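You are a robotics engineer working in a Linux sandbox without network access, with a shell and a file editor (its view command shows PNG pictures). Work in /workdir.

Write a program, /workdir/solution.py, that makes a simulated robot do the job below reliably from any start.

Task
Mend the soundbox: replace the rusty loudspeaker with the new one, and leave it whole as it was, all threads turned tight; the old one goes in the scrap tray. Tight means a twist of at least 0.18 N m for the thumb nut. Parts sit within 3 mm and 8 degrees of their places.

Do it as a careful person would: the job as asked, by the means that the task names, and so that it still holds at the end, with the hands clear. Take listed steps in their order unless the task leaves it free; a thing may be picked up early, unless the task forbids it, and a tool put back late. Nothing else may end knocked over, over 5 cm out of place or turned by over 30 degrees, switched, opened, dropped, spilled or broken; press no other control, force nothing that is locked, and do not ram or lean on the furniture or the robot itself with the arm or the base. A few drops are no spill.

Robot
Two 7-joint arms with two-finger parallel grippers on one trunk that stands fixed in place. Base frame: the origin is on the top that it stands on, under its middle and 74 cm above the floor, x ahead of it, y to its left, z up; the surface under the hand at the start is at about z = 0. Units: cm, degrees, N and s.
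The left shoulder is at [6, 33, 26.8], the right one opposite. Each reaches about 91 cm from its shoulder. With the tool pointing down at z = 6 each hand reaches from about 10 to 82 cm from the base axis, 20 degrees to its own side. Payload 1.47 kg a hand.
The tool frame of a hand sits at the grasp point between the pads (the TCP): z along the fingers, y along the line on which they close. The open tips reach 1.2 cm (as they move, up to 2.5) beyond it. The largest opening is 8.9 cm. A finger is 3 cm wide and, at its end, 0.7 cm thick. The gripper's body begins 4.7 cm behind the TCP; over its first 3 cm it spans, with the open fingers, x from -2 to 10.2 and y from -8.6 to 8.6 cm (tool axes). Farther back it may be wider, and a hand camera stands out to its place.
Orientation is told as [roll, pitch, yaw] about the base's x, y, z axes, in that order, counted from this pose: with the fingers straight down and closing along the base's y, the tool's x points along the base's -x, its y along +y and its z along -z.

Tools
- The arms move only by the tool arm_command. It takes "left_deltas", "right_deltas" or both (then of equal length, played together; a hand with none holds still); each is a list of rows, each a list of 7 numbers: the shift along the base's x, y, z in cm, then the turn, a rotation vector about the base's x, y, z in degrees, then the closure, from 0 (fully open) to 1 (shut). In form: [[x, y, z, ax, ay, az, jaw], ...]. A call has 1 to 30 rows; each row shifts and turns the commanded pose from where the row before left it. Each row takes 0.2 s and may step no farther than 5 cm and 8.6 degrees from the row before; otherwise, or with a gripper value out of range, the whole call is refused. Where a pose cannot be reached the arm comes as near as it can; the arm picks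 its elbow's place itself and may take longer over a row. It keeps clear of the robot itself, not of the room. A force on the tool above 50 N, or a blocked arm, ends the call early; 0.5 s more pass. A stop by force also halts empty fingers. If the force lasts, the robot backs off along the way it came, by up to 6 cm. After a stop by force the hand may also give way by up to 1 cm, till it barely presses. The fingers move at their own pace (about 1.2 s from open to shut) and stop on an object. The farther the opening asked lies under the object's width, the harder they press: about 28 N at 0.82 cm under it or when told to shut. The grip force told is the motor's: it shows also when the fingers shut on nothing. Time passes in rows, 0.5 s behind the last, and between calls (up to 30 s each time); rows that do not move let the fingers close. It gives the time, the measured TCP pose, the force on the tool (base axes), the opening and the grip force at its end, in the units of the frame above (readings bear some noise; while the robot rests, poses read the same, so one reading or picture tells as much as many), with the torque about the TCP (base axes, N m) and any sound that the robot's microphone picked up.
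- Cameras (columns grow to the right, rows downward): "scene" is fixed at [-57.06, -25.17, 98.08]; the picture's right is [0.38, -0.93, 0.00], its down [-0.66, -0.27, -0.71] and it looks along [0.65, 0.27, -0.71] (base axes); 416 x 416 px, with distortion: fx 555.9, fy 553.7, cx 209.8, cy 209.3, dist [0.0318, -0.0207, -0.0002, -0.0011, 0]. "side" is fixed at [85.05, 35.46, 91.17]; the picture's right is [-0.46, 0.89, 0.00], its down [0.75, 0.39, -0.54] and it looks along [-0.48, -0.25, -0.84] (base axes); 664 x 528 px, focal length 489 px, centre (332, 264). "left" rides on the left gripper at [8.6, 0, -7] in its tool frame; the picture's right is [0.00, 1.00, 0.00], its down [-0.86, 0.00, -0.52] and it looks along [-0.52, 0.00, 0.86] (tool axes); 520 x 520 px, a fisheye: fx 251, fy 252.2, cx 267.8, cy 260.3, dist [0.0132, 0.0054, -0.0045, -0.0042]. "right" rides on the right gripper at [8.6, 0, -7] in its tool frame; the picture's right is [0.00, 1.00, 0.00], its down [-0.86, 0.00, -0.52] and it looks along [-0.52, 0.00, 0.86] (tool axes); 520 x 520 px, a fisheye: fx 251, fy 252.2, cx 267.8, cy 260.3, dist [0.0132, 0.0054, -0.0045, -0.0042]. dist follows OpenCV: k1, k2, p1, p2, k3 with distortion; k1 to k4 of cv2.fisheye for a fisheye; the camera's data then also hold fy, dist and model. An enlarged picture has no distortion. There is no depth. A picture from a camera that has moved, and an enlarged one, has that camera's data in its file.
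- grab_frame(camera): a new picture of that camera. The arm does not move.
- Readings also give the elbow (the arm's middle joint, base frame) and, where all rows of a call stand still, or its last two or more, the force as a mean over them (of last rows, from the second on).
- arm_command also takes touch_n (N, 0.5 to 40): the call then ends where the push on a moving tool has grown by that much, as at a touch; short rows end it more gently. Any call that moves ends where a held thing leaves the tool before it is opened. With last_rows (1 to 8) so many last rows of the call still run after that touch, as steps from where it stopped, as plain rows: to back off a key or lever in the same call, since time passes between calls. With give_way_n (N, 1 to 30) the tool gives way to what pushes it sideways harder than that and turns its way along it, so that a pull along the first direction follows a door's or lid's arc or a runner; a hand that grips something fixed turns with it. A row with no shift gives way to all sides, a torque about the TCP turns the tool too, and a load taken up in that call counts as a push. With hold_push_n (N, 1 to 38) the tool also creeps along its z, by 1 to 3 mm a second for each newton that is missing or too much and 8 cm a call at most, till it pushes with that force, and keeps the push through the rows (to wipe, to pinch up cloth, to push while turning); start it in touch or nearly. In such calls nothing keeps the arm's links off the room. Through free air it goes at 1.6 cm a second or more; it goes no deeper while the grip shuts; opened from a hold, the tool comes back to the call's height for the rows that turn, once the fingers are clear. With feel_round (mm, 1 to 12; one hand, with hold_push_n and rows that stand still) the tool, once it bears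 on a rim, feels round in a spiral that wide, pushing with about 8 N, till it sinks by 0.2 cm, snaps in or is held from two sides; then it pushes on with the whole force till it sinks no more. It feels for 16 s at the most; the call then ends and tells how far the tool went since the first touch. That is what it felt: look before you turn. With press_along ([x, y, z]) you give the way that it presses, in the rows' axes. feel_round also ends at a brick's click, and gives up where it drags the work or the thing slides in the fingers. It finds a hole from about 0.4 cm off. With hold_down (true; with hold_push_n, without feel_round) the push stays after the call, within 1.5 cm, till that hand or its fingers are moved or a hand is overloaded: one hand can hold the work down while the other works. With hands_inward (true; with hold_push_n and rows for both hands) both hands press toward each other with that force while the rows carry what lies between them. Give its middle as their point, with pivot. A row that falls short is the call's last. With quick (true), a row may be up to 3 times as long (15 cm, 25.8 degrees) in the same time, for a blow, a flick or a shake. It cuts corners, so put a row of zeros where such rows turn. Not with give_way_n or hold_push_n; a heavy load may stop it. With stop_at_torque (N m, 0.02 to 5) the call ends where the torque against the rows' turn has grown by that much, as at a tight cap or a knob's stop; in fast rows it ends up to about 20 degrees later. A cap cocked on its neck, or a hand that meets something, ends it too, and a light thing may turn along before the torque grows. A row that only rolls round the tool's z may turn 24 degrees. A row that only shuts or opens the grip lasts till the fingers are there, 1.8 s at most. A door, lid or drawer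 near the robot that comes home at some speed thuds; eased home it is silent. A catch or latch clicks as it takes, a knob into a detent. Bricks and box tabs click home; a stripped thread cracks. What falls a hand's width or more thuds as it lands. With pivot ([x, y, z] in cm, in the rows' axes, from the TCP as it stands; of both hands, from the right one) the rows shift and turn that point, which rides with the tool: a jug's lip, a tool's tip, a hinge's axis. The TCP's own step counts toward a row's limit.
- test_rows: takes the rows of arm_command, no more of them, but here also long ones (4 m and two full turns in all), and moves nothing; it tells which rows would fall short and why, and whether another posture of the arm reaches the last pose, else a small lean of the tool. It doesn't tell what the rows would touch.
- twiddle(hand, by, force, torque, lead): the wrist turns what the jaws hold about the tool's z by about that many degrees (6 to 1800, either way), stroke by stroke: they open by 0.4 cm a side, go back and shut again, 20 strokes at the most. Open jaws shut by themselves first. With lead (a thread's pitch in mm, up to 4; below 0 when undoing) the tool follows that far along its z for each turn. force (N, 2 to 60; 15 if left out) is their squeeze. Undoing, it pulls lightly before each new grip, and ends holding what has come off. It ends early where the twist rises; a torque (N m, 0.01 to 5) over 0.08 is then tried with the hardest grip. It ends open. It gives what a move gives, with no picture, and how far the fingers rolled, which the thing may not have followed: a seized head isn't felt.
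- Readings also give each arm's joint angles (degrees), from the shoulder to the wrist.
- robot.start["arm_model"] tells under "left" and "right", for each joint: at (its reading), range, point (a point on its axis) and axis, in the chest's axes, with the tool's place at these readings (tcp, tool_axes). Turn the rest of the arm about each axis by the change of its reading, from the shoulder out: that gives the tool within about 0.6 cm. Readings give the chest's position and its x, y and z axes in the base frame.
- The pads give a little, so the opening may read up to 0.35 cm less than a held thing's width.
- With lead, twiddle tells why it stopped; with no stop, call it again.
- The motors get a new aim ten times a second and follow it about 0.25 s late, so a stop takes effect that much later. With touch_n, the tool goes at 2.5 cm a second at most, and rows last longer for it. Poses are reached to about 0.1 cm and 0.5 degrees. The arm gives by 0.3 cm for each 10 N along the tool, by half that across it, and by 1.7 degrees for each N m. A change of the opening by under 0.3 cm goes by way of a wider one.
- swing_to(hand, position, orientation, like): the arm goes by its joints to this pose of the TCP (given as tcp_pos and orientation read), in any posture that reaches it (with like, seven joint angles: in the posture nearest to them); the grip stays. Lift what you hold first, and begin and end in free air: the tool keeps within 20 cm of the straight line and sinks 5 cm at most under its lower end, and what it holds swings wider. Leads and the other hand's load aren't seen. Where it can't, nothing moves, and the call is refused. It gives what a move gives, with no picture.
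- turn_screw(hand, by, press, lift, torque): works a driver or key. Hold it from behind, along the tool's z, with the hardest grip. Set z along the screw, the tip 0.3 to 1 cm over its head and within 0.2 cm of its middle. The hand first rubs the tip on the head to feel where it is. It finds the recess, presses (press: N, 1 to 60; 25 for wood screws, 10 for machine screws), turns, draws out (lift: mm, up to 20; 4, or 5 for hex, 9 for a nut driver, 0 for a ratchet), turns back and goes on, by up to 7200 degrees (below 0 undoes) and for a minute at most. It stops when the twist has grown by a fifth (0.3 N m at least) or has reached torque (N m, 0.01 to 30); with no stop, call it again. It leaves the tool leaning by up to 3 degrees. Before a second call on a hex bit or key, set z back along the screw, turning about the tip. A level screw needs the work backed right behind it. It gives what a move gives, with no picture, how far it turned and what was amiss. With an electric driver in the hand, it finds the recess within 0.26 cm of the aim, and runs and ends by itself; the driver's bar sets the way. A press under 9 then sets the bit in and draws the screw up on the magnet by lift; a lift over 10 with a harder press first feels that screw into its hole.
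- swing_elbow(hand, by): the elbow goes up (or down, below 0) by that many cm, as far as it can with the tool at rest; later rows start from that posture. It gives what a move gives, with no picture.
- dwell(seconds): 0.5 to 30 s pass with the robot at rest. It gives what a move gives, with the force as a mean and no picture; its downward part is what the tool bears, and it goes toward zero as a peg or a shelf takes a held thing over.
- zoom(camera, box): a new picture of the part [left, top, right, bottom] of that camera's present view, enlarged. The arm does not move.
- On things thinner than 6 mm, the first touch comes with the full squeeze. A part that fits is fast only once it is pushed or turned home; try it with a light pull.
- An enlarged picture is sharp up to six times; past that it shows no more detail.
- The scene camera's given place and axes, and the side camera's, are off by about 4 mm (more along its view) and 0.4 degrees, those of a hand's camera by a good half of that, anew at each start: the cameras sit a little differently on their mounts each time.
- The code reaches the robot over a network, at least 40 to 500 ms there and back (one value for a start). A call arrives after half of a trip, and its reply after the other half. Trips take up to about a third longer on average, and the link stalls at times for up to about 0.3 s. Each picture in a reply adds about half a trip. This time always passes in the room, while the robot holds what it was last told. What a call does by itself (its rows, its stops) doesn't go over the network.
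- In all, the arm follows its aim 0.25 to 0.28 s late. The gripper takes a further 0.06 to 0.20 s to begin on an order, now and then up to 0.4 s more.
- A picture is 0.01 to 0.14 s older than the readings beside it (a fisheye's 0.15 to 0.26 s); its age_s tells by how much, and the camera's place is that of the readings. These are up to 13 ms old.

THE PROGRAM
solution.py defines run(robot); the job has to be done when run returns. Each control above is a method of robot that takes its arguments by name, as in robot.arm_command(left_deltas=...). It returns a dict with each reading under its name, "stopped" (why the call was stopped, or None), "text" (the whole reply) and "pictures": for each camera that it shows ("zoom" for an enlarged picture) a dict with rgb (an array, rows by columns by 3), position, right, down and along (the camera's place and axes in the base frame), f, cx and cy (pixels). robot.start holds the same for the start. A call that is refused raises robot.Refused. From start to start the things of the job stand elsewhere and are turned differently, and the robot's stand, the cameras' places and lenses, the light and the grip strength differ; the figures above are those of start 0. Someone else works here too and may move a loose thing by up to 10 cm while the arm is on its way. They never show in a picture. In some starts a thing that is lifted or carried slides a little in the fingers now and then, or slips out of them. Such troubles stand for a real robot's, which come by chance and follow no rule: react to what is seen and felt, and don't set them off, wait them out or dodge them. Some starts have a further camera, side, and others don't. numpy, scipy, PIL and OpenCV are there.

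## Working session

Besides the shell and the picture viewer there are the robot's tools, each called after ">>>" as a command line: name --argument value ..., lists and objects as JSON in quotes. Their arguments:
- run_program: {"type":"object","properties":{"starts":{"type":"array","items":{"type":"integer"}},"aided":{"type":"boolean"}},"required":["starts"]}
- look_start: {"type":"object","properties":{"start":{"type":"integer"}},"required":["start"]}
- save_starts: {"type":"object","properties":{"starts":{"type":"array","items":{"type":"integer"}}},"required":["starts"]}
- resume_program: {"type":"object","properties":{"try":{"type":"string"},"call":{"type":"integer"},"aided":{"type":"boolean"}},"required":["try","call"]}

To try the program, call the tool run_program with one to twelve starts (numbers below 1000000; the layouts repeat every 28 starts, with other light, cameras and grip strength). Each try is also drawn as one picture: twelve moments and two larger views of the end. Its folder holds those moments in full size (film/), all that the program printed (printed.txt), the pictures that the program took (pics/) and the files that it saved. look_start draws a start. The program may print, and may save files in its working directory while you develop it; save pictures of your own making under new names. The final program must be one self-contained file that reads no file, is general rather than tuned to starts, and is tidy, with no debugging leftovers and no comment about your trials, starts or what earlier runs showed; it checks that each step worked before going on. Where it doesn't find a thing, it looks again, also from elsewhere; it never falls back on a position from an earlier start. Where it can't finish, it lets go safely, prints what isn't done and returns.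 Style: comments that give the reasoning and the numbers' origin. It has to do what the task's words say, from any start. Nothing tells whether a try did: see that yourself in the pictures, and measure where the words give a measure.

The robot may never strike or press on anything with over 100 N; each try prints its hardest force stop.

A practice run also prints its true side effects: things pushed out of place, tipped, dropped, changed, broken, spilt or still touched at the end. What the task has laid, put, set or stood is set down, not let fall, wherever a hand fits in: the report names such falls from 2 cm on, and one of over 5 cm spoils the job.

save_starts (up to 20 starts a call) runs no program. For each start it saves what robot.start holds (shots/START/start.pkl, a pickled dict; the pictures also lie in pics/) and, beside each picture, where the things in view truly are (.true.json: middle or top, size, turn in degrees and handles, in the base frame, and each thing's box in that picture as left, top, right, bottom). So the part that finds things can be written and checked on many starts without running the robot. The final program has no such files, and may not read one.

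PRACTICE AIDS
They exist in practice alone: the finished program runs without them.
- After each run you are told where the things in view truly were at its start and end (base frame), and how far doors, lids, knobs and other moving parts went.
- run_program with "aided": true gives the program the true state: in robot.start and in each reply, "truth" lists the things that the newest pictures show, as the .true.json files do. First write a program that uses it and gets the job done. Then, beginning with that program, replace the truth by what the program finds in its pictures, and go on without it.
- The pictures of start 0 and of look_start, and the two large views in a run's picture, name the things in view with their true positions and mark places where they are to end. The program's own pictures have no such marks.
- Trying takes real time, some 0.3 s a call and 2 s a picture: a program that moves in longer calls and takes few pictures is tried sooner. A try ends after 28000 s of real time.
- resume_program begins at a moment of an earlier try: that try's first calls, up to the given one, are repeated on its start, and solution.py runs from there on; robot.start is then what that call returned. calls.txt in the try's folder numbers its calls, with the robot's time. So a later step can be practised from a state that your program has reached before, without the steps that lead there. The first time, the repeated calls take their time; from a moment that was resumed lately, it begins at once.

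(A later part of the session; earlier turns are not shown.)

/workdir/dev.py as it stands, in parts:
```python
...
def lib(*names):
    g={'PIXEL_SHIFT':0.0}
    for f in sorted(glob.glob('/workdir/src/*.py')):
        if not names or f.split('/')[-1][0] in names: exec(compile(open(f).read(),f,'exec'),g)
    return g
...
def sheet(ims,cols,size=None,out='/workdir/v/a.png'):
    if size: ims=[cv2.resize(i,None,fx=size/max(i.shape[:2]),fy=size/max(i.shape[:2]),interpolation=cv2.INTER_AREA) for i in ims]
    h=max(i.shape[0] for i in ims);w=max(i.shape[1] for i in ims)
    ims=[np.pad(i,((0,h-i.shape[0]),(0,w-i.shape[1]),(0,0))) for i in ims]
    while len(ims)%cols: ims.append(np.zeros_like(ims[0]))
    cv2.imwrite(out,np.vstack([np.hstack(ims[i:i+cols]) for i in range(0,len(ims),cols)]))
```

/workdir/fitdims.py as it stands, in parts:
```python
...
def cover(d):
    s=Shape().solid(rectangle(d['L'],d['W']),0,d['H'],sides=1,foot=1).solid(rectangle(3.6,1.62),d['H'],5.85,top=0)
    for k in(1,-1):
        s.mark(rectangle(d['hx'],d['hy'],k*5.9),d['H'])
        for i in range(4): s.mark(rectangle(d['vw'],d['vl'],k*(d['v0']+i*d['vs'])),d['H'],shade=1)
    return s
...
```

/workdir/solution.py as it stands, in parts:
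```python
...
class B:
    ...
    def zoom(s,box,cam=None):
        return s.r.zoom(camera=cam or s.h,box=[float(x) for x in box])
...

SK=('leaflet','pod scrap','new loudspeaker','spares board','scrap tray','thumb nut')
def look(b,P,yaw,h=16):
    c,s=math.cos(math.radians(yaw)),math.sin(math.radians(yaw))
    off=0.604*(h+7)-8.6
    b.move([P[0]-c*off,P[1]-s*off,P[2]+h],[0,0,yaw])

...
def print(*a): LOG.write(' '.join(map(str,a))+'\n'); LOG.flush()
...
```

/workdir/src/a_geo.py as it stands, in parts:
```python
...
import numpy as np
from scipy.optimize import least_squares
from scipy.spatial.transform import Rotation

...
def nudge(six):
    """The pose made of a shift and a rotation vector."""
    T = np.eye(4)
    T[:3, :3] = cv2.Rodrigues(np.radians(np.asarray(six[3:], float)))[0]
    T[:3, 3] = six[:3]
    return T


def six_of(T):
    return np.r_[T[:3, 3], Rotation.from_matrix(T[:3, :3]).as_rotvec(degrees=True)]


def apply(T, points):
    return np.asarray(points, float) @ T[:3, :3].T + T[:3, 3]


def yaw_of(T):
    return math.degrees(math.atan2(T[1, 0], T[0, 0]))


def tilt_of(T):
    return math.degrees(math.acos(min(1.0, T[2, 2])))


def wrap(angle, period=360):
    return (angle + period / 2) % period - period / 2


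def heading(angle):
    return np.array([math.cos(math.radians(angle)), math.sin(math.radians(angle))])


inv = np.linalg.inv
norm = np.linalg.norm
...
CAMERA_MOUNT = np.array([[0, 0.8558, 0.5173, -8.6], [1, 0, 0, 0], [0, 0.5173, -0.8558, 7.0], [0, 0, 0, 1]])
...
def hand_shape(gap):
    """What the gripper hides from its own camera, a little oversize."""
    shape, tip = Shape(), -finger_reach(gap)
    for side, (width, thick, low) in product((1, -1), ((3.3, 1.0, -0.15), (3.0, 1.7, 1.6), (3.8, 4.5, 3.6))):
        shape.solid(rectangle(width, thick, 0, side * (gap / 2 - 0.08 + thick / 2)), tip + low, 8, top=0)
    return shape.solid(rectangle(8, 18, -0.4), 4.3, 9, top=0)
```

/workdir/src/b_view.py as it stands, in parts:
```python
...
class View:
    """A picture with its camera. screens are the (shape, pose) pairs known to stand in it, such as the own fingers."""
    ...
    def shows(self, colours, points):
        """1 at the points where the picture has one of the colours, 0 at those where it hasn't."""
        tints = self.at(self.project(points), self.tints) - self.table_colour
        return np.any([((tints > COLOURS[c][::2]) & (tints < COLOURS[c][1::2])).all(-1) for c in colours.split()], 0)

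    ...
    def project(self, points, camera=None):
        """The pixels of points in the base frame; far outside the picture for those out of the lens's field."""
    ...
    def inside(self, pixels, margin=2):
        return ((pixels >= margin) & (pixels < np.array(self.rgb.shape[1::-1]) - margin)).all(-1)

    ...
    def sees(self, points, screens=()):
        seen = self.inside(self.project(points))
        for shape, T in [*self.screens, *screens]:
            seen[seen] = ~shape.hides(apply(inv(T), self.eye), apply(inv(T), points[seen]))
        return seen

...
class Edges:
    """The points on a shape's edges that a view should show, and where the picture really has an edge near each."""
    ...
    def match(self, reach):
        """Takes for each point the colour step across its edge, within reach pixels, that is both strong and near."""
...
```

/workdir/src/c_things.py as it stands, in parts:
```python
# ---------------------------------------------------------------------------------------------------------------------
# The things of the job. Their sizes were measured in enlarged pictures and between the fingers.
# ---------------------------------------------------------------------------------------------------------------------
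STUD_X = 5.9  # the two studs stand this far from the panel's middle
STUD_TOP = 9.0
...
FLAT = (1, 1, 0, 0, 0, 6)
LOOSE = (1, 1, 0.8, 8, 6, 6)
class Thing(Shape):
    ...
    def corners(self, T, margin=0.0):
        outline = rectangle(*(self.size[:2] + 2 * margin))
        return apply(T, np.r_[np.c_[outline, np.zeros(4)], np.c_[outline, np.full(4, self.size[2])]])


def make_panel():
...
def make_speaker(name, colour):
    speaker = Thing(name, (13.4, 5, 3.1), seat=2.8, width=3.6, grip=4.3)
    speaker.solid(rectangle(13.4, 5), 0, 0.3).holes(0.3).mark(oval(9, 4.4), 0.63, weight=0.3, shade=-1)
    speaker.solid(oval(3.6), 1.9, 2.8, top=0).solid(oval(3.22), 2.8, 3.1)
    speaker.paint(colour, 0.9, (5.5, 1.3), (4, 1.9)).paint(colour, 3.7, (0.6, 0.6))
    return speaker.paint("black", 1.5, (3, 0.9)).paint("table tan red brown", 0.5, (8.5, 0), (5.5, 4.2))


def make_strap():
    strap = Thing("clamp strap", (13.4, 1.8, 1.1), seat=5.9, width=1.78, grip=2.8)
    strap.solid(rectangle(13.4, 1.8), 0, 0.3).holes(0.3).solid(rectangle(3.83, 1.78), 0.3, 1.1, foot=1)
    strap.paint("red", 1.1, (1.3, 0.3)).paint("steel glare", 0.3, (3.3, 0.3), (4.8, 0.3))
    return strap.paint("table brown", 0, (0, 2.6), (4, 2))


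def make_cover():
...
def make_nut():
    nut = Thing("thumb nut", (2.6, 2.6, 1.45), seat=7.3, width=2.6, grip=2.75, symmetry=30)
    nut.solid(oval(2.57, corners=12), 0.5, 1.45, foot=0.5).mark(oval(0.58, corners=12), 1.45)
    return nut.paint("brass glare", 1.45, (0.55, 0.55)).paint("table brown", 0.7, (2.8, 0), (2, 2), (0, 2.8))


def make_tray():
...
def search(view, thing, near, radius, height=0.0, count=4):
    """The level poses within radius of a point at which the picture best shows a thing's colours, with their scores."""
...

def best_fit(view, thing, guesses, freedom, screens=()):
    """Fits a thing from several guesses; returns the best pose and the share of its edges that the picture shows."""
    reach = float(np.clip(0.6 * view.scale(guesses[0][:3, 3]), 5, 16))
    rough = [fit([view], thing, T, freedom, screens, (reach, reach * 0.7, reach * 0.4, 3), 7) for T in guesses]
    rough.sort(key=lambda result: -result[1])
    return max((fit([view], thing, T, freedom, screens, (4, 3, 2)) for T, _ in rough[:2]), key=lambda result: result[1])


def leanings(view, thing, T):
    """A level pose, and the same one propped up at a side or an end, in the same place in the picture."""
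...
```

```bash
cd /workdir && cat > src/d_arm.py <<'E'
# ---------------------------------------------------------------------------------------------------------------------
# The table and the arms
# ---------------------------------------------------------------------------------------------------------------------


class Setback(Exception):
    """A step did not work out; it may be tried again after a new look."""


class Table:
    """A map, in cells of 1 cm, of where bare table was seen. The room is tight, so it also stands in for the walls."""

    def __init__(self, free_points):
        x, y = np.meshgrid(np.arange(-30.0, 100), np.arange(-90.0, 90), indexing="ij")
        self.points = np.dstack([x, y, 0 * x])
        self.bare = np.zeros(x.shape, bool)
        self.free_points = np.array(free_points)
        self.bounds = ConvexHull(self.free_points).equations

    def in_sight(self, view, slant):
        steep = norm(self.points[..., :2] - view.eye[:2], axis=2) < view.eye[2] * math.tan(math.radians(slant))
        return steep & view.sees(self.points.reshape(-1, 3)).reshape(steep.shape)

    def add(self, view):
        bare = self.in_sight(view, 65) & view.shows("table", self.points)
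        self.bare |= ndimage.binary_opening(ndimage.binary_closing(bare), np.ones((5, 5)))
        # Walls are flat, so none stands between two places that are free.
        self.bounds = ConvexHull(np.r_[self.points[self.bare][:, :2], self.free_points]).equations

    def room(self, xy):
        """How far a point is from the nearest place where a wall could be."""
        return -(self.bounds[:, :2] @ xy[:2] + self.bounds[:, 2]).max()

    def distances(self, things):
        """For each cell, how far it is from all that isn't known to be bare table."""
        bare = self.bare.copy()
        for thing in things:
            local = apply(inv(thing.pose), self.points)
            bare &= (abs(local[..., :2]) > thing.size[:2] / 2 + 0.5).any(-1)
        return ndimage.distance_transform_edt(bare)


class Arm:
    """One arm. Its hand's turn about the vertical is planned as a roll: 0 with the camera away from the shoulder."""

    def __init__(self, robot, readings, name):
        self.robot, self.readings, self.name = robot, readings, name
        self.side = 1 if name == "left" else -1
        self.shoulder = np.array(robot.start["arm_model"][name]["point"][0][:2])
        self.closure = 0.0
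        self.mount, self.focal_share = CAMERA_MOUNT, 1.0

    def call(self, control, **arguments):
        """Calls a control that moves this arm; returns why it stopped, or an empty text."""
        reply = getattr(self.robot, control)(**arguments)
        self.readings.update(reply)
        log_call(self, control, arguments, reply)  #DBG
        return reply["stopped"] or ""

    @property
    def gap(self):
        return self.readings[self.name + "_finger_gap"]

    @property
    def pose(self):
        T = pose(self.readings[self.name + "_tcp_pos"])
        T[:3, :3] = Rotation.from_euler("xyz", self.readings[self.name + "_orientation"], degrees=True).as_matrix()
        return T

    def polar(self, T):
        """A hand pose's bearing and distance from the shoulder, and its roll."""
        dx, dy = T[:2, 3] - self.shoulder
        bearing = math.degrees(math.atan2(dy, dx))
        return bearing, math.hypot(dx, dy), wrap(yaw_of(T) - bearing + 180)

    def from_polar(self, bearing, distance, z, roll):
        return pose([*(self.shoulder + distance * heading(bearing)), z], roll + bearing - 180)

    @property
    def roll(self):
        """The present roll; the last joint tells which way round it is counted."""
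        joint = self.side * self.readings[self.name + "_joint angles"][6]
        return joint + wrap(self.polar(self.pose)[2] - joint)

    def elbow(self, T):
        """Where the raised elbow is in plan, from the arm model's links (29.8 and 35.1, the wrist 7.6 in and 24.7 up)."""
        bearing, distance, _ = self.polar(T)
        out, up = distance - 7.6, T[2, 3] + 24.7 - 26.8
        span = math.hypot(out, up)
        opening = math.acos(np.clip((29.8 ** 2 + span ** 2 - 35.1 ** 2) / (2 * 29.8 * span), -1, 1))
        return self.shoulder + 29.8 * math.cos(math.atan2(up, out) + opening) * heading(bearing)

    def clearance(self, T, table):
        """The room left to the walls. The hand is about 9.5 in radius, its camera 4, the elbow 12."""
        return min(table.room(T[:, 3]) - 9.5, table.room((T @ CAMERA_MOUNT)[:, 3]) - 4, table.room(self.elbow(T)) - 12)

    def rows(self, goals, step, bulge=0.0):
        """Rows through the goals along straight lines (the first bowed outward by bulge), never past the roll's end."""
        start, roll, poses = self.pose, self.roll, [self.pose]
        for goal in goals:
            goal_roll = self.polar(goal)[2]
            leans = [six_of(T @ pose(yaw=-yaw_of(T)))[3:] for T in (start, goal)]

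            def between(share):
                T = pose(start[:3, 3] + share * (goal[:3, 3] - start[:3, 3]))
                T[:2, 3] += bulge * math.sin(math.pi * share) * heading(self.polar(T)[0])
                turned = pose(yaw=roll + share * (goal_roll - roll) + self.polar(T)[0] - 180)
                return nudge([*T[:3, 3], *(leans[0] + share * (leans[1] - leans[0]))]) @ turned

            shares = np.linspace(0, 1, 25)
            steps = differences([between(share) for share in shares])
            effort = np.maximum(norm(steps[:, :3], axis=1) / step, norm(steps[:, 3:], axis=1) / 7.5) + 1e-6
            effort = np.r_[0, np.cumsum(effort)]
            marks = np.linspace(0, effort[-1], math.ceil(effort[-1]) + 1)[1:]
            poses += [between(share) for share in np.interp(marks, effort, shares)]
            start, roll, bulge = goal, goal_roll, 0.0
        return differences(poses)

    def can(self, goals, bulge=0.0):
        rows = self.rows(goals, 4, bulge)
        batch = math.ceil(len(rows) / 30)
        merged = [[*part[:, :3].sum(0), *total_turn(part[:, 3:]), self.closure]
                  for part in np.split(rows, range(batch, len(rows), batch))]
        reply = self.robot.test_rows(**{self.name + "_deltas": np.array(merged).tolist()})
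        log_test(self, goals, reply)  #DBG
        return "every row is in reach" in reply["text"]

    def play(self, rows, **options):
        """Runs rows. Returns whether the touch asked for ended them; any other stop is a setback."""
        rows = np.c_[rows, np.full(len(rows), self.closure)]
        for first in range(0, len(rows), 30):
            stopped = self.call("arm_command", **{self.name + "_deltas": rows[first:first + 30].tolist()}, **options)
            if "as much as was asked" in stopped:
                return True
            if stopped:
                raise Setback(f"the {self.name} arm was stopped: {stopped}")
        return False

    def move(self, *goals, step=3.0, bulge=0.0, **options):
        # A still row at the end lets the arm come to rest before a picture is taken.
        touched = self.play(np.r_[self.rows(goals, step, bulge), np.zeros((1, 6))], **options)
        if not touched and norm(self.pose[:3, 3] - goals[-1][:3, 3]) > 1.0:
            raise Setback(f"the {self.name} arm fell short of its aim")
        return touched

    def rise(self, z, **options):
        """Goes straight up to a height, if it is lower."""
        if self.pose[2, 3] < z - 0.3:
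            return self.play(self.rows([self.pose], 1)[:0].tolist() + self.upward(z - self.pose[2, 3]), **options)
        return False

    @staticmethod
    def upward(by):
        count = math.ceil(by / 2.5)
        return [[0, 0, by / count, 0, 0, 0]] * count

    def settle(self, goal, within):
        """The joints move in jumps of up to 1 mm at the hand, so small corrections are repeated till one lands well."""
        self.move(goal, step=0.5)
        for _ in range(8):
            error = differences([self.pose, goal])[0]
            if norm(error[:2]) + abs(math.radians(error[5])) * STUD_X / 2 < within:
                return
            self.play([error * 0.7])

    def spread(self, gap):
        """Opens the fingers to a gap; 0 grips with the full force."""
        self.closure = float(np.clip(1 - gap / 8.85, 0, 1))
        self.play(np.zeros((1, 6)))

    def straighten(self, goal):
        """Swings to a pose close by, into the posture with the elbow up over the shoulder."""
        bearing, _, roll = self.polar(goal)
        stopped = self.call("swing_to", hand=self.name, position=goal[:3, 3].tolist(),
                            orientation=[0.0, 0.0, wrap(yaw_of(goal))],
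                            like=[-self.side * bearing, -35, 0, 130, 0, 85, self.side * roll])
        if stopped:
            raise Setback(f"the {self.name} arm was stopped: {stopped}")


def differences(poses):
    """The shifts and turns, in the base's axes, from each pose to the next."""
    poses = np.array(poses)
    turns = Rotation.from_matrix(poses[1:, :3, :3] @ poses[:-1, :3, :3].transpose(0, 2, 1))
    return np.c_[np.diff(poses[:, :3, 3], axis=0), turns.as_rotvec(degrees=True)]


def total_turn(turns):
    total = np.eye(4)
    for turn in turns:
        total = nudge([0, 0, 0, *turn]) @ total
    return six_of(total)[3:]


def raised(T, by):
    return pose((0, 0, by)) @ T


def at_height(T, z):
    return raised(T, z - T[2, 3])

E
python3 - <<'E'
s=open('/workdir/src/d_arm.py').read()
a=s.index('    def rise('); b=s.index('    def settle(')
s=s[:a]+'''    def rise(self, z, **options):
        """Goes straight up to a height, if it is lower."""
        by = z - self.pose[2, 3]
        count = math.ceil(by / 2.5)
        return by > 0.3 and self.play([[0, 0, by / count, 0, 0, 0]] * count, **options)

'''+s[b:]
open('/workdir/src/d_arm.py','w').write(s)
s=open('/workdir/src/a_geo.py').read()
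s=s.replace("from scipy.optimize import least_squares\n","from scipy import ndimage\nfrom scipy.optimize import least_squares\nfrom scipy.spatial import ConvexHull\n")
open('/workdir/src/a_geo.py','w').write(s)
s=open('/workdir/src/c_things.py').read()
s=s.replace('''def best_fit(''','''def colour_score(view, thing, T, screens=()):
    """How well the picture shows a thing's colours at a pose, on the scale of search."""
    shares = []
    for colours, z, places in thing.spots:
        points = apply(T, np.c_[places, np.full(len(places), z)])
        shares.append(0.15 + 0.85 * np.where(view.sees(points, screens), view.shows(colours, points), 0.35).mean())
    return float(np.prod(shares) ** (1 / len(shares)))


def best_fit(''')
open('/workdir/src/c_things.py','w').write(s)
E
cat > src/e_job.py <<'E'
# ---------------------------------------------------------------------------------------------------------------------
# Seeing
# ---------------------------------------------------------------------------------------------------------------------

HIGH = 39.0  # a TCP height that clears the leaflet (26.5) with a part in the hand
CLEAR = STUD_TOP + 2.5  # the height at which fingertips and carried parts pass over the work
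GOOD_EDGES = 0.62  # a thing in plain view shows over 0.7 of its edges, a wrong guess seldom over 0.5


class Bench:
    """The robot at its table: what is where, and how to look at it and get to it."""

    def __init__(self, robot):
        self.robot, self.readings = robot, dict(robot.start)
        self.arms = {name: Arm(robot, self.readings, name) for name in ("left", "right")}
        self.arm = self.arms["left"]
        self.panel, self.tray, self.cover, self.strap = make_panel(), make_tray(), make_cover(), make_strap()
        self.old, self.new = make_speaker("rusty loudspeaker", "rust"), make_speaker("new loudspeaker", "brass")
        self.nuts = [make_nut(), make_nut()]
        self.things = [self.panel, self.tray, self.cover, self.strap, self.old, self.new, *self.nuts]
        # The parts on the panel, each with its place in the panel's axes.
        self.built = {part: pose((0, 0, part.seat)) for part in (self.old, self.strap, self.cover)}
        self.built.update({nut: pose((x, 0, nut.seat)) for nut, x in zip(self.nuts, (STUD_X, -STUD_X))})
        self.carried, self.held = None, None  # the part in the hand, and its pose in the hand's axes
        self.blocked = []

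        views = {name: View(picture) for name, picture in robot.start["pictures"].items()}
        self.table_colours = {name: view.table_colour for name, view in views.items()}
        # The room is open right behind the robot, where the cameras are, and where the hands start.
        free = [(-25, 45), (-25, -45), *(view.eye[:2] for view in views.values())]
        free += [arm.pose[:2, 3] + 7 * heading(angle) for arm in self.arms.values() for angle in range(0, 360, 45)]
        self.table = Table(free)
        for name, view in views.items():
            self.table.add(self.mounted(view, name))

    @property
    def other_arm(self):
        return self.arms["right" if self.arm.name == "left" else "left"]

    def mounted(self, view, camera):
        """Gives a hand camera's view its calibration and its fingers. The TCP's reading is truer than its told place."""
        if camera in self.arms:
            arm = self.arms[camera]
            view.hand = view.camera @ inv(CAMERA_MOUNT)
            view.hand[:3, 3] = arm.pose[:3, 3]
            view.camera, view.focal = view.hand @ arm.mount, view.focal * arm.focal_share
            view.screens = [(hand_shape(arm.gap), view.hand)]
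        return view

    def wide(self, camera):
        picture = self.robot.grab_frame(camera=camera)["pictures"][camera]
        view = self.mounted(View(picture, self.table_colours[camera]), camera)
        self.table.add(view)
        return view

    def enlarged(self, points, camera=None):
        """An enlarged picture that takes in the points, or None where most of them are out of that camera's field."""
        camera = camera or self.arm.name
        lens = View(self.robot.start["pictures"][camera], self.table_colours[camera])
        if camera in self.arms:
            lens.camera = self.arms[camera].pose @ self.arms[camera].mount
        pixels = lens.project(points)
        if not lens.inside(lens.project(points.mean(0)), 25) or lens.inside(pixels).mean() < 0.5:
            return None
        # A fisheye's rim is stretched too much to be of use, and beyond six times an enlargement adds nothing.
        size = np.array(lens.rgb.shape[1::-1])
        margin = 40 if lens.fisheye else 0
        pixels = np.clip(pixels, margin, size - margin)
        half = np.clip(np.ptp(pixels, axis=0).max() / 2, size.max() / 11, size.min() / 2 - margin)
        middle = np.clip((pixels.min(0) + pixels.max(0)) / 2, half + margin, size - half - margin)
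        picture = self.robot.zoom(camera=camera, box=[*map(float, middle - half), *map(float, middle + half)])
        return self.mounted(View(picture["pictures"]["zoom"], self.table_colours[camera]), camera)

    def screens(self, thing, T):
        """What may hide a thing at the pose T: the part in the hand, and what is built on the panel."""
        screens = [(self.carried, self.arm.pose @ self.held)] if self.carried not in (None, thing) else []
        panel = T if thing is self.panel else self.panel.pose
        if panel is not None:
            screens += [(part, panel @ place) for part, place in self.built.items() if part is not thing]
            screens += [(self.panel, panel)] * (thing is not self.panel)
        return screens

    def note(self, thing, T):
        """Keeps a thing's new pose, with the same end first as before."""
        if thing.pose is not None:
            T = T @ pose(yaw=round((yaw_of(thing.pose) - yaw_of(T)) / thing.symmetry) * thing.symmetry)
        thing.pose = T
        if thing is self.panel:
            for part, place in self.built.items():
                part.pose = T @ place

    def recognise(self, thing, view, guesses, freedom):
        """Fits a thing in a picture, and keeps its pose if edges and colours both bear it out."""
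        screens = self.screens(thing, guesses[0])
        T, edges = best_fit(view, thing, guesses, freedom, screens)
        colours = colour_score(view, thing, T, self.screens(thing, T))
        log_fit(self, view, thing, T, edges, colours)  #DBG
        if edges < GOOD_EDGES or colours < 0.6:
            return False
        self.note(thing, T)
        return True

    def check(self, thing, view=None):
        """Looks whether a thing is about where it should be, and measures it there."""
        view = view or self.enlarged(thing.corners(thing.pose, 1.2))
        freedom = FLAT if thing in (self.panel, self.tray) else (0.6, 0.6, 0.2, 2, 2, 8) if thing in self.nuts else LOOSE
        shifts = [(0, 0), (0.6, 0), (-0.6, 0), (0, 0.6), (0, -0.6)]
        guesses = [thing.pose @ pose((x, y, 0), yaw) for x, y in shifts for yaw in (0, 15)[:1 + (thing in self.nuts)]]
        return view is not None and self.recognise(thing, view, guesses, freedom)

    def spot(self, thing, view, camera):
        """Seeks a thing in a wide picture, and enlarges the likeliest places to make sure."""
        near, radius = ((35, 0), 62) if thing.pose is None else (thing.pose[:3, 3], 40)
        found = search(view, thing, near, radius)
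        if self.panel.pose is not None and thing.width:
            # A part that has slipped may have come to lie on the work.
            top = max([self.panel.size[2]] + [part.seat + min(part.size[2], 4.5) for part in self.built if part.seat < thing.seat])
            found += search(view, thing, self.panel.pose[:3, 3], 10, top, 2)
        twins = [nut.pose for nut in self.nuts if thing in self.nuts and nut is not thing and nut.pose is not None]
        ranked = []
        for score, T in found:
            if all(norm(T[:2, 3] - twin[:2, 3]) > 2 for twin in twins):
                guesses = leanings(view, thing, T)[::3] if thing.width else [T]
                ranked.append((score + best_fit(view, thing, guesses, LOOSE if thing.width else FLAT, self.screens(thing, T))[1] / 2, T))
        for _, T in sorted(ranked, key=lambda entry: -entry[0])[:2]:
            close = self.enlarged(thing.corners(T, 3), camera)
            if close is None:
                continue
            for _, T in search(close, thing, T[:3, 3], 3, T[2, 3], 1):
                turned = [T @ pose(yaw=yaw) for yaw in (0, 7, -7)]
                if thing.width and self.recognise(thing, close, leanings(close, thing, T) + turned, LOOSE):
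                    return True
                if not thing.width and self.recognise(thing, close, turned, FLAT):
                    return True
        return False

    def find(self, things, arms):
        """Looks for things through every camera, and then from new viewpoints with the given arms."""
        missing, unseen = list(things), norm(self.table.points[..., :2] - (25, 0), axis=2) < 60
        cameras = sorted(self.table_colours, key=lambda name: (name != self.arm.name, name not in self.arms))
        for _ in range(7):
            for camera in cameras:
                view = self.wide(camera)
                missing = [thing for thing in missing if not self.spot(thing, view, camera)]
                if not missing:
                    return
                if camera in self.arms:
                    unseen &= ~self.table.in_sight(view, 40)
            cameras = [self.change_viewpoint(arms, unseen).name]
        raise Setback(f"the {missing[0].name} is nowhere to be seen")

    def change_viewpoint(self, arms, unseen):
        """Takes one of the hands to the safe pose that shows most of what is unseen; returns its arm."""
        lens, options = View(self.robot.start["pictures"]["left"], np.zeros(3)), []
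        cells = self.table.points[unseen & ndimage.binary_fill_holes(ndimage.binary_dilation(self.table.bare, iterations=8))][::7]
        for arm, bearing, distance, roll in product(arms, range(-90, 91, 18), (26, 36, 48), (-110, -55, 0, 55, 110)):
            goal = arm.from_polar(bearing, distance, HIGH, roll)
            if arm.clearance(goal, self.table) > 1:
                lens.camera = goal @ CAMERA_MOUNT
                steep = norm(cells[:, :2] - lens.eye[:2], axis=1) < 0.8 * lens.eye[2]
                options.append(((steep & (lens.project(cells)[:, 1] < 340) & lens.sees(cells)).sum(), arm, goal))
        for arm in arms:
            arm.rise(HIGH)
        for _, arm, goal in sorted(options, key=lambda option: -option[0])[:25]:
            if arm.can([goal]):
                arm.move(goal)
                return arm
        raise Setback("there is no safe place to look from")

    # -----------------------------------------------------------------------------------------------------------------
    # Getting about
    # -----------------------------------------------------------------------------------------------------------------

    def awkwardness(self, T, arm=None):
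        """0 for an easy hand pose; it grows with the roll, near the ends of the reach, near walls and over the studs."""
        arm = arm or self.arm
        _, distance, roll = arm.polar(T)
        cost = (roll / 130) ** 4 + max(0, 24 - distance) / 4 + max(0, distance - 62) / 6
        cost += max(0, -arm.clearance(raised(T, 8), self.table)) / 2
        if T[2, 3] < 6:
            # The gripper's body, from 4.7 over the TCP, reaches out on the camera's side.
            body = apply(inv(self.panel.pose) @ T, [-6, 0, 0])
            cost += max(0, 10 - math.hypot(max(abs(body[0]) - 7.3, 0), body[1])) / 3
        return cost

    def make_way(self, sites):
        """Parks the idle arm high, clear of the walls, and far from the lines along which the other one reaches."""
        idle, options = self.other_arm, []
        reach = np.concatenate([np.linspace(self.arm.shoulder, site[:2], 12) for site in sites])
        for bearing, distance, roll in product(range(-90, 91, 10), (23, 28, 34, 42), (-100, -50, 0, 50, 100)):
            goal = idle.from_polar(bearing, distance, HIGH + 9, roll)
            if idle.clearance(goal, self.table) > 1:
                room = min(norm(reach - point[:2], axis=1).min() for point in (goal[:, 3], (goal @ CAMERA_MOUNT)[:, 3]))
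                options.append((min(room, 34) - 0.05 * norm(goal[:2, 3] - idle.pose[:2, 3]) - 0.005 * abs(roll - idle.roll), goal))
        for _, goal in sorted(options, key=lambda option: -option[0])[:20]:
            if idle.can([goal]):
                idle.move(goal)
                return

    def travel_height(self):
        lowest = self.carried.corners(self.held)[:, 2].min() if self.carried else 0
        return CLEAR + max(2.5, -lowest)

    def go(self, options):
        """Goes over the work to the first of some (hover, goal) poses that the arm can reach; returns that pair."""
        arm = self.arm
        for second_round in (False, True):
            for (hover, goal), bulge in product(options, (0, 7)):
                near = norm(hover[:2, 3] - arm.pose[:2, 3]) < 1.5
                z = max(hover[2, 3], arm.pose[2, 3] if near or arm.pose[2, 3] > 26 else self.travel_height())
                arm.rise(z)
                way = [at_height(hover, z), hover]
                if arm.can([*way, goal], bulge):
                    arm.move(*way, bulge=bulge)
                    return hover, goal
            if not second_round:
                self.make_way([arm.pose[:, 3], self.panel.pose[:, 3], options[0][1][:, 3]])
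        raise Setback("the place is out of reach")

    def begin(self):
        """Finds the work, chooses the arm for it, and calibrates that arm's camera."""
        for arm in self.arms.values():
            arm.rise(HIGH)
            # The wrists start near the end of their roll, where the elbow would swing out to make up for it.
            bearing, distance, _ = arm.polar(arm.pose)
            arm.straighten(arm.from_polar(bearing, distance - 3, arm.pose[2, 3], np.clip(arm.roll, -120, 120)))
        self.find([self.panel, self.new, self.tray], list(self.arms.values()))
        sites = [thing.pose[:, 3] for thing in (*self.nuts, self.new, self.tray)]

        def unfitness(arm):
            distances = np.array([norm(site[:2] - arm.shoulder) for site in sites])
            return (np.maximum(20 - distances, 0) * 4 + np.maximum(distances - 55, 0)).sum() + distances.mean() / 10

        self.arm = min(self.arms.values(), key=unfitness)
        self.make_way(sites)
        for _ in range(3):
            if self.calibrate():
                return
        raise Setback("the hand camera could not be calibrated")

    def view_panel(self, roll=None, shift=(0, 0), z=18.0):
        """Brings the camera over the panel and measures it; returns the picture."""
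        for _ in range(3):
            middle = pose([*self.panel.pose[:2, 3], z])
            rolls = [np.clip(self.arm.roll, -100, 100), 0, 60, -60] if roll is None else [roll, roll / 2, 0]
            poses = [self.arm.from_polar(*self.arm.polar(middle)[:2], z, r) @ pose((*shift, 0)) for r in rolls] + [
                self.arm.from_polar(*self.arm.polar(middle)[:2], z, 0)]
            self.go([(T, T) for T in poses])
            view = self.enlarged(self.panel.corners(self.panel.pose, 1))
            if self.check(self.panel, view):
                return view
            self.find([self.panel], [self.arm])
        raise Setback("the panel could not be measured")

    def calibrate(self):
        """The camera sits some mm off its told place. Its true mount is the one with which all views of the box agree."""
        arm, seen = self.arm, []
        sense = 1 if arm.roll > 0 else -1
        for roll, shift, z in ((85, (-2, 0), 27), (85, (0, 0), 16), (30, (0, 5), 15), (-30, (0, -5), 15), (-85, (0, 0), 18)):
            view = self.view_panel(sense * roll, shift, z)
            # Each view is first fitted freely on its own, to find out which edge is which.
            for thing in (self.panel, self.cover):
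                screens = self.screens(thing, thing.pose)
                T, _ = fit([view], thing, thing.pose, (0.5, 0.5, 0.5, 0.5, 0.5, 2), screens, (10, 6, 4, 3, 2))
                seen.append((thing, Edges(view, thing, T, screens, 8).match(2), view.focal / arm.focal_share))

        def misfit(x):
            panel = self.panel.pose @ pose((x[7], x[8], 0), x[9])
            poses = {self.panel: panel, self.cover: panel @ pose((x[10], x[11], self.cover.seat), x[12])}
            errors = [x[:7] / [0.3, 0.3, 0.5, 0.3, 0.3, 0.3, 0.005]]
            for thing, edges, focal in seen:
                edges.view.focal = focal * (1 + x[6])
                errors.append(edges.misfit(poses[thing], edges.view.hand @ CAMERA_MOUNT @ nudge(x[:6])) * edges.trust ** 0.5)
            return np.concatenate(errors)

        result = least_squares(misfit, np.zeros(13), loss="soft_l1", x_scale=[1] * 6 + [0.01] + [1] * 6, max_nfev=30)
        log("calibration", result.x.round(3), np.percentile(abs(result.fun), 85).round(2))  #DBG
        # The views disagree if the box was moved in between.
        if np.percentile(abs(result.fun), 85) > 1.5:
            return False
        arm.mount, arm.focal_share = CAMERA_MOUNT @ nudge(result.x[:6]), 1 + result.x[6]
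        self.note(self.panel, self.panel.pose @ pose((*result.x[7:9], 0), result.x[9]))
        return True

E
cat > src/z_dbg.py <<'E'
#DBGFILE
import json
LOG = []
def log(*a):
    with open("log.txt", "a") as f:
        f.write(" ".join(map(str, a)) + "\n")
def r2(x): return "[" + " ".join(f"{v:.2f}" for v in x) + "]"
def log_call(arm, control, arguments, reply):
    n = arm.name
    extra = {k: v for k, v in arguments.items() if k in ("touch_n", "by", "torque", "feel_round")}
    known = ("stops so far", "stopped", "time", "left", "right", "chest", "head")
    more = [x[:160] for x in reply["text"].split("\n") if not x.startswith(known)]
    log(f"{reply['time']:.0f}", n[0], control[:3], len(arguments.get(n + "_deltas", [])), extra or "", r2(reply[n + "_tcp_pos"]), reply[n + "_orientation"], "F", reply[n + "_wrist_force"],
        "gap", reply[n + "_finger_gap"], "j", round(reply[n + "_joint angles"][2]), round(reply[n + "_joint angles"][6]), (reply["stopped"] or "")[:110], more or "")
def log_test(arm, goals, reply):
    if "every row is in reach" not in reply["text"]:
        log("   cannot", arm.name, r2(goals[-1][:3, 3]), round(arm.polar(goals[-1])[2]), reply["text"][:200].replace("\n", " "))
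COUNT = [0]
def log_fit(bench, view, thing, T, edges, colours=0, tag=""):
    COUNT[0] += 1
    log("   fit", COUNT[0], tag, thing.name, r2(T[:3, 3]), f"yaw {yaw_of(T):.1f} tilt {tilt_of(T):.1f} edges {edges:.2f} col {colours:.2f}")
    im = np.ascontiguousarray(view.rgb[:, :, ::-1]).astype("u1")
    e = Edges(view, thing, T, bench.screens(thing, T))
    if len(e.points):
        e.match(2)
        for p, m, o in zip(e.pixels, e.matched, e.offset):
            cv2.circle(im, (int(p[0] * 8), int(p[1] * 8)), 6, (0, 255, 0) if m and abs(o) < 1.2 else (255, 0, 255), -1, cv2.LINE_AA, 3)
    cv2.putText(im, f"{COUNT[0]} {tag} {thing.name} {edges:.2f} {colours:.2f}", (5, 40), 0, .7, (0, 255, 255), 2)
    cv2.imwrite(f"fit{COUNT[0]:03d}.jpg", im)
    import pickle
    keep = {k: v for k, v in view.__dict__.items() if k not in ("rgb", "tints", "screens")}
    pickle.dump((keep, cv2.imencode(".png", view.rgb.astype("u1"))[1], thing.name, T, bench.arm.gap, bench.held, bench.panel.pose, [(p.name, q) for p, q in bench.built.items()], bench.carried and bench.carried.name), open(f"fit{COUNT[0]:03d}.pkl", "wb"))
E
cat > build.py <<'E'
import sys,glob,re
final='final' in sys.argv; out=''
for f in sorted(glob.glob('/workdir/src/*.py')):
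    s=open(f).read()
    if s.startswith('#DBGFILE') and final: continue
    out+=s.rstrip('\n')+'\n\n\n'
if final: out=''.join(l for l in out.splitlines(True) if '#DBG' not in l)
for a in sys.argv[1:]:
    if a.endswith('.py'): out+=open(a).read()
out=re.sub(r'\n{4,}','\n\n\n',out).rstrip('\n')+'\n'
open('/workdir/solution.py','w').write(out); compile(out,'solution.py','exec'); print(len(out.splitlines()),'lines')
E
cat > run_begin.py <<'E'
def run(robot):
    b = Bench(robot)
    try:
        b.begin()
    except Setback as e:
        print("SETBACK", e)
    import pickle; pickle.dump((b.table.bare, b.table.bounds, {t.name: t.pose for t in b.things}, b.arm.name, b.other_arm.pose), open("map.pkl", "wb"))
    print(b.arm.name, [(r2(t.pose[:2, 3]), round(yaw_of(t.pose))) for t in (b.panel, b.new, b.tray) if t.pose is not None])
E
python3 build.py run_begin.py
```

```text
982 lines
```

>>> run_program --starts '[0,5,10,12,20,17]'

```text
start 0: the program ran to its end; ended at 33 s after 34 calls; force stops 0; side effects: none; picture: runs/014_start0/film.png
truly, at the start (base frame, cm): speaker panel middle [38.3, 12.7, 4.5], turned -103.0 degrees; new loudspeaker middle [60.2, 37.6, 2.3], turned -136.0 degrees; rear cover middle [38.3, 12.7, 5.7], turned -103.0 degrees; thumb nut middle [39.6, 18.4, 8.0], turned -103.0 degrees; thumb nut middle [36.9, 6.9, 8.0], turned -103.0 degrees; pod scrap top [13.4, -10.3, 0.4], turned -161.0 degrees; leaflet middle [60.2, -2.1, 13.3], turned -132.0 degrees; spares board middle [53.3, 40.2, 0.8], turned -147.0 degrees; scrap tray middle [13.4, -10.3, 1.5], turned -161.0 degrees
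truly, at the end (base frame, cm): speaker panel middle [38.3, 12.7, 4.5], turned -103.0 degrees; new loudspeaker middle [60.2, 37.6, 2.3], turned -136.0 degrees; rear cover middle [38.3, 12.7, 5.7], turned -103.0 degrees; thumb nut middle [39.6, 18.4, 8.0], turned -103.0 degrees; thumb nut middle [36.9, 6.9, 8.0], turned -103.0 degrees; pod scrap top [13.4, -10.3, 0.4], turned -161.0 degrees; leaflet middle [60.2, -2.1, 13.3], turned -132.0 degrees; spares board middle [53.3, 40.2, 0.8], turned -147.0 degrees; scrap tray middle [13.4, -10.3, 1.5], turned -161.0 degrees
SETBACK the panel could not be measured
left [('[38.12 12.85]', 77), ('[59.80 37.90]', 44), ('[13.16 -10.35]', 19)]

start 5: the program ran to its end; ended at 29 s after 32 calls; force stops 0; side effects: none; picture: runs/014_start5/film.png
truly, at the start (base frame, cm): speaker panel middle [24.7, 20.2, 4.5], turned -153.0 degrees; new loudspeaker middle [50.4, 26.2, 1.6], turned 65.0 degrees; rear cover middle [24.7, 20.2, 5.7], turned -153.0 degrees; thumb nut middle [29.9, 22.8, 8.0], turned -153.0 degrees; thumb nut middle [19.4, 17.5, 8.0], turned -153.0 degrees; pod scrap top [11.9, -9.7, 0.4], turned -134.0 degrees; leaflet middle [52.7, 2.9, 13.3], turned -129.0 degrees; spares board middle [46.1, 37.9, 0.8], turned -130.0 degrees; scrap tray middle [11.9, -9.7, 1.5], turned -134.0 degrees
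truly, at the end (base frame, cm): speaker panel middle [24.7, 20.2, 4.5], turned -153.0 degrees; new loudspeaker middle [50.4, 26.2, 1.6], turned 65.0 degrees; rear cover middle [24.7, 20.2, 5.7], turned -153.0 degrees; thumb nut middle [29.9, 22.8, 8.0], turned -153.0 degrees; thumb nut middle [19.4, 17.5, 8.0], turned -153.0 degrees; pod scrap top [11.9, -9.7, 0.4], turned -134.0 degrees; spares board middle [46.1, 37.9, 0.8], turned -130.0 degrees; leaflet middle [52.7, 2.9, 13.3], turned -129.0 degrees; scrap tray middle [11.9, -9.7, 1.5], turned -134.0 degrees
left [('[24.62 20.17]', 27), ('[50.02 26.11]', 65), ('[11.75 -9.97]', 48)]

start 10: the program ran to its end; ended at 67 s after 65 calls; force stops 0; side effects: none; picture: runs/014_start10/film.png
truly, at the start (base frame, cm): speaker panel middle [38.1, 16.0, 4.5], turned -62.0 degrees; new loudspeaker middle [39.5, 41.0, 2.0], turned -98.0 degrees; rear cover middle [38.1, 16.0, 5.7], turned -62.0 degrees; thumb nut middle [35.3, 21.2, 8.0], turned -62.0 degrees; thumb nut middle [40.9, 10.8, 8.0], turned -62.0 degrees; pod scrap top [48.1, -15.2, 0.4], turned -120.0 degrees; leaflet middle [61.7, 24.8, 13.3], turned -92.0 degrees; scrap tray middle [48.1, -15.2, 1.5], turned -120.0 degrees; spares board middle [33.1, 45.8, 0.8], turned -108.0 degrees
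truly, at the end (base frame, cm): speaker panel middle [38.1, 16.0, 4.5], turned -62.0 degrees; new loudspeaker middle [39.5, 41.0, 2.0], turned -98.0 degrees; rear cover middle [38.1, 16.0, 5.7], turned -62.0 degrees; thumb nut middle [35.3, 21.2, 8.0], turned -62.0 degrees; thumb nut middle [40.9, 10.8, 8.0], turned -62.0 degrees; pod scrap top [48.1, -15.2, 0.4], turned -120.0 degrees; leaflet middle [61.7, 24.8, 13.3], turned -92.0 degrees; spares board middle [33.1, 45.8, 0.8], turned -108.0 degrees; scrap tray middle [48.1, -15.2, 1.5], turned -120.0 degrees
SETBACK the hand camera could not be calibrated
left [('[38.02 15.62]', 118), ('[39.24 41.20]', 82), ('[47.77 -13.80]', 60)]

start 12: the program ran to its end; ended at 53 s after 53 calls; force stops 0; side effects: none; picture: runs/014_start12/film.png
truly, at the start (base frame, cm): speaker panel middle [19.3, -13.2, 4.5], turned -54.0 degrees; new loudspeaker middle [25.6, 21.3, 2.8], turned -110.0 degrees; rear cover middle [19.3, -13.2, 5.7], turned -54.0 degrees; thumb nut middle [15.8, -8.4, 8.0], turned -54.0 degrees; thumb nut middle [22.8, -17.9, 8.0], turned -54.0 degrees; pod scrap top [25.1, -47.2, 0.4], turned -109.0 degrees; leaflet middle [50.9, -8.2, 13.3], turned -94.0 degrees; scrap tray middle [25.1, -47.2, 1.5], turned -109.0 degrees; spares board middle [22.0, 16.0, 0.8], turned -117.0 degrees
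truly, at the end (base frame, cm): speaker panel middle [19.3, -13.2, 4.5], turned -54.0 degrees; new loudspeaker middle [25.6, 21.3, 2.8], turned -110.0 degrees; rear cover middle [19.3, -13.2, 5.7], turned -54.0 degrees; thumb nut middle [15.8, -8.4, 8.0], turned -54.0 degrees; thumb nut middle [22.8, -17.9, 8.0], turned -54.0 degrees; pod scrap top [25.1, -47.2, 0.4], turned -109.0 degrees; leaflet middle [50.9, -8.2, 13.3], turned -94.0 degrees; spares board middle [22.0, 16.0, 0.8], turned -117.0 degrees; scrap tray middle [25.1, -47.2, 1.5], turned -109.0 degrees
right [('[19.30 -13.18]', 126), ('[25.54 21.05]', 70), ('[25.07 -47.27]', 73)]

start 20: the program ran to its end; ended at 32 s after 26 calls; force stops 0; side effects: none; picture: runs/014_start20/film.png
truly, at the start (base frame, cm): speaker panel middle [15.4, -11.9, 4.5], turned -94.0 degrees; new loudspeaker middle [15.7, 19.6, 2.5], turned -169.0 degrees; rear cover middle [15.4, -11.9, 5.7], turned -94.0 degrees; thumb nut middle [15.8, -6.0, 8.0], turned -94.0 degrees; thumb nut middle [15.0, -17.8, 8.0], turned -94.0 degrees; pod scrap top [22.0, -47.4, 0.4], turned -60.0 degrees; leaflet middle [39.5, -3.7, 13.3], turned -84.0 degrees; scrap tray middle [22.0, -47.4, 1.5], turned -60.0 degrees; spares board middle [11.9, 12.6, 0.8], turned -104.0 degrees
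truly, at the end (base frame, cm): speaker panel middle [15.4, -11.9, 4.5], turned -94.0 degrees; new loudspeaker middle [15.7, 19.6, 2.5], turned -169.0 degrees; rear cover middle [15.4, -11.9, 5.7], turned -94.0 degrees; thumb nut middle [15.8, -6.0, 8.0], turned -94.0 degrees; thumb nut middle [15.0, -17.8, 8.0], turned -94.0 degrees; pod scrap top [22.0, -47.4, 0.4], turned -60.0 degrees; leaflet middle [39.5, -3.7, 13.3], turned -84.0 degrees; spares board middle [11.9, 12.6, 0.8], turned -104.0 degrees; scrap tray middle [22.0, -47.4, 1.5], turned -60.0 degrees
right [('[15.41 -11.88]', 86), ('[15.68 19.82]', 9), ('[23.09 -46.56]', 120)]

start 17: the program ran to its end; ended at 40 s after 34 calls; force stops 0; side effects: none; picture: runs/014_start17/film.png
truly, at the start (base frame, cm): speaker panel middle [40.2, 4.5, 4.5], turned -141.0 degrees; new loudspeaker middle [30.4, 18.5, 1.6], turned -134.0 degrees; rear cover middle [40.2, 4.5, 5.7], turned -141.0 degrees; thumb nut middle [44.8, 8.2, 8.0], turned -141.0 degrees; thumb nut middle [35.6, 0.8, 8.0], turned -141.0 degrees; pod scrap top [18.4, -8.1, 0.4], turned -140.0 degrees; leaflet middle [58.0, -5.1, 13.3], turned -135.0 degrees; spares board middle [53.1, 32.2, 0.8], turned -128.0 degrees; scrap tray middle [18.4, -8.1, 1.5], turned -140.0 degrees
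truly, at the end (base frame, cm): speaker panel middle [40.2, 4.5, 4.5], turned -141.0 degrees; new loudspeaker middle [30.4, 18.5, 1.6], turned -134.0 degrees; rear cover middle [40.2, 4.5, 5.7], turned -141.0 degrees; thumb nut middle [44.8, 8.2, 8.0], turned -141.0 degrees; thumb nut middle [35.6, 0.8, 8.0], turned -141.0 degrees; pod scrap top [18.4, -8.1, 0.4], turned -140.0 degrees; leaflet middle [58.0, -5.1, 13.3], turned -135.0 degrees; scrap tray middle [18.4, -8.1, 1.5], turned -140.0 degrees; spares board middle [53.1, 32.2, 0.8], turned -128.0 degrees
left [('[40.28 4.65]', 39), ('[30.26 18.50]', 46), ('[18.50 -8.19]', 40)]
```

```bash
cd /workdir && cut -c1-150 runs/014_start0/log.txt; grep -h "calib\|cannot" runs/014_start*/log.txt | cut -c1-250 | head -20; cat > fits.py <<'E'
import sys,glob,cv2
from dev import sheet
run=sys.argv[1]; fs=[f'runs/{run}/fit{int(n):03d}.jpg' if ':' not in n else f'runs/{run.split("_")[0]}_start{n.split(":")[0]}/fit{int(n.split(":")[1]):03d}.jpg' for n in sys.argv[2:]]
sheet([cv2.imread(f) for f in fs],min(4,len(fs)),440 if len(fs)>3 else 600)
E
python3 fits.py 014_start0 4 5 6 7 10:4 10:5 10:6 10:7
```

```text
2 l arm 4  [39.42 32.53 38.98] [0.0, -0.1, 0.0] F [1.0, -0.4, 0.8] gap 8.85 j 28 165  
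4 l swi 0  [36.45 32.58 38.97] [0.0, 0.0, -60.7] F [0.3, 0.3, 0.9] gap 8.85 j 4 118  
6 r arm 6  [45.37 -8.97 38.86] [0.0, 0.0, 0.0] F [-0.1, -0.2, -0.1] gap 8.9 j 6 -149  
7 r swi 0  [42.82 -10.55 38.81] [-0.1, -0.1, -28.7] F [-0.8, -0.4, -0.9] gap 8.9 j -6 -119  
   fit 1  panel [38.57 12.85 0.00] yaw 74.7 tilt 0.0 edges 0.38 col 0.70
   fit 2  panel [38.86 12.18 0.00] yaw 72.3 tilt 0.0 edges 0.32 col 0.68
   fit 3  new loudspeaker [60.01 38.63 1.00] yaw 41.9 tilt 17.7 edges 0.53 col 0.80
   fit 4  new loudspeaker [40.14 15.14 -0.03] yaw -12.9 tilt 8.2 edges 0.27 col 0.57
   fit 5  scrap tray [16.95 -10.04 0.00] yaw 81.7 tilt 0.0 edges 0.05 col 0.72
   fit 6  scrap tray [13.16 -10.35 0.00] yaw 18.8 tilt 0.0 edges 0.94 col 0.82
   fit 7  panel [38.21 12.28 0.00] yaw 77.0 tilt 0.0 edges 0.70 col 0.75
   fit 8  new loudspeaker [59.80 37.90 0.84] yaw 43.8 tilt 20.2 edges 0.96 col 0.87
20 r arm 22  [28.99 -33.03 48.11] [-0.2, 0.3, -179.9] F [-0.5, 0.3, 0.1] gap 8.9 j -1 0  
24 l arm 14  [39.43 13.84 26.98] [0.0, -0.1, -127.9] F [0.5, 0.5, -0.1] gap 8.85 j 14 78  
   fit 9  panel [38.44 12.88 0.00] yaw 77.0 tilt 0.0 edges 0.59 col 0.75
   fit 10  panel [38.41 13.08 0.00] yaw 77.0 tilt 0.0 edges 0.66 col 0.75
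27 l arm 3  [39.64 14.71 27.00] [0.0, -0.1, -126.4] F [1.2, 0.5, -0.4] gap 8.85 j 14 78  
   fit 11  panel [38.44 12.88 0.00] yaw 77.0 tilt 0.0 edges 0.58 col 0.75
   fit 12  panel [38.42 12.88 0.00] yaw 77.0 tilt 0.0 edges 0.71 col 0.75
30 l arm 3  [39.58 14.56 26.99] [0.0, -0.1, -126.9] F [0.9, 0.4, -0.1] gap 8.85 j 14 78  
   fit 13  panel [38.43 12.87 0.00] yaw 77.0 tilt 0.0 edges 0.55 col 0.75
   fit 14  panel [38.30 12.96 0.00] yaw 78.4 tilt 0.0 edges 0.56 col 0.75
   fit 15  panel [38.17 11.94 0.00] yaw 76.8 tilt 0.0 edges 0.52 col 0.75
   fit 16  panel [38.12 12.85 0.00] yaw 76.9 tilt 0.0 edges 0.90 col 0.72
calibration [ 0.103  0.08  -0.441  0.051 -0.141 -0.291 -0.009  0.261 -0.238  0.435
calibration [-0.118  0.307 -1.531  0.216  0.384 -0.696  0.051 -0.239 -0.546  0.11
calibration [ 0.054  0.109 -0.46   0.069  0.115 -1.037 -0.007  0.258 -0.222  1.157
calibration [-0.127  0.044 -0.149 -0.616  0.343 -0.332 -0.006 -0.361  0.038  0.482
calibration [ 0.188  0.145 -0.328 -0.161 -0.228 -0.096 -0.004 -0.092  0.07   0.078
calibration [-0.156  0.087  0.551 -0.022  0.28  -0.538 -0.003 -0.746 -0.006  0.616
calibration [-0.187  0.131  0.167 -0.282  0.076  0.188  0.001 -0.274 -0.2   -0.191
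calibration [ 0.235  0.006  0.241 -0.063  0.007 -0.291 -0.002  0.043  0.244  0.181
```

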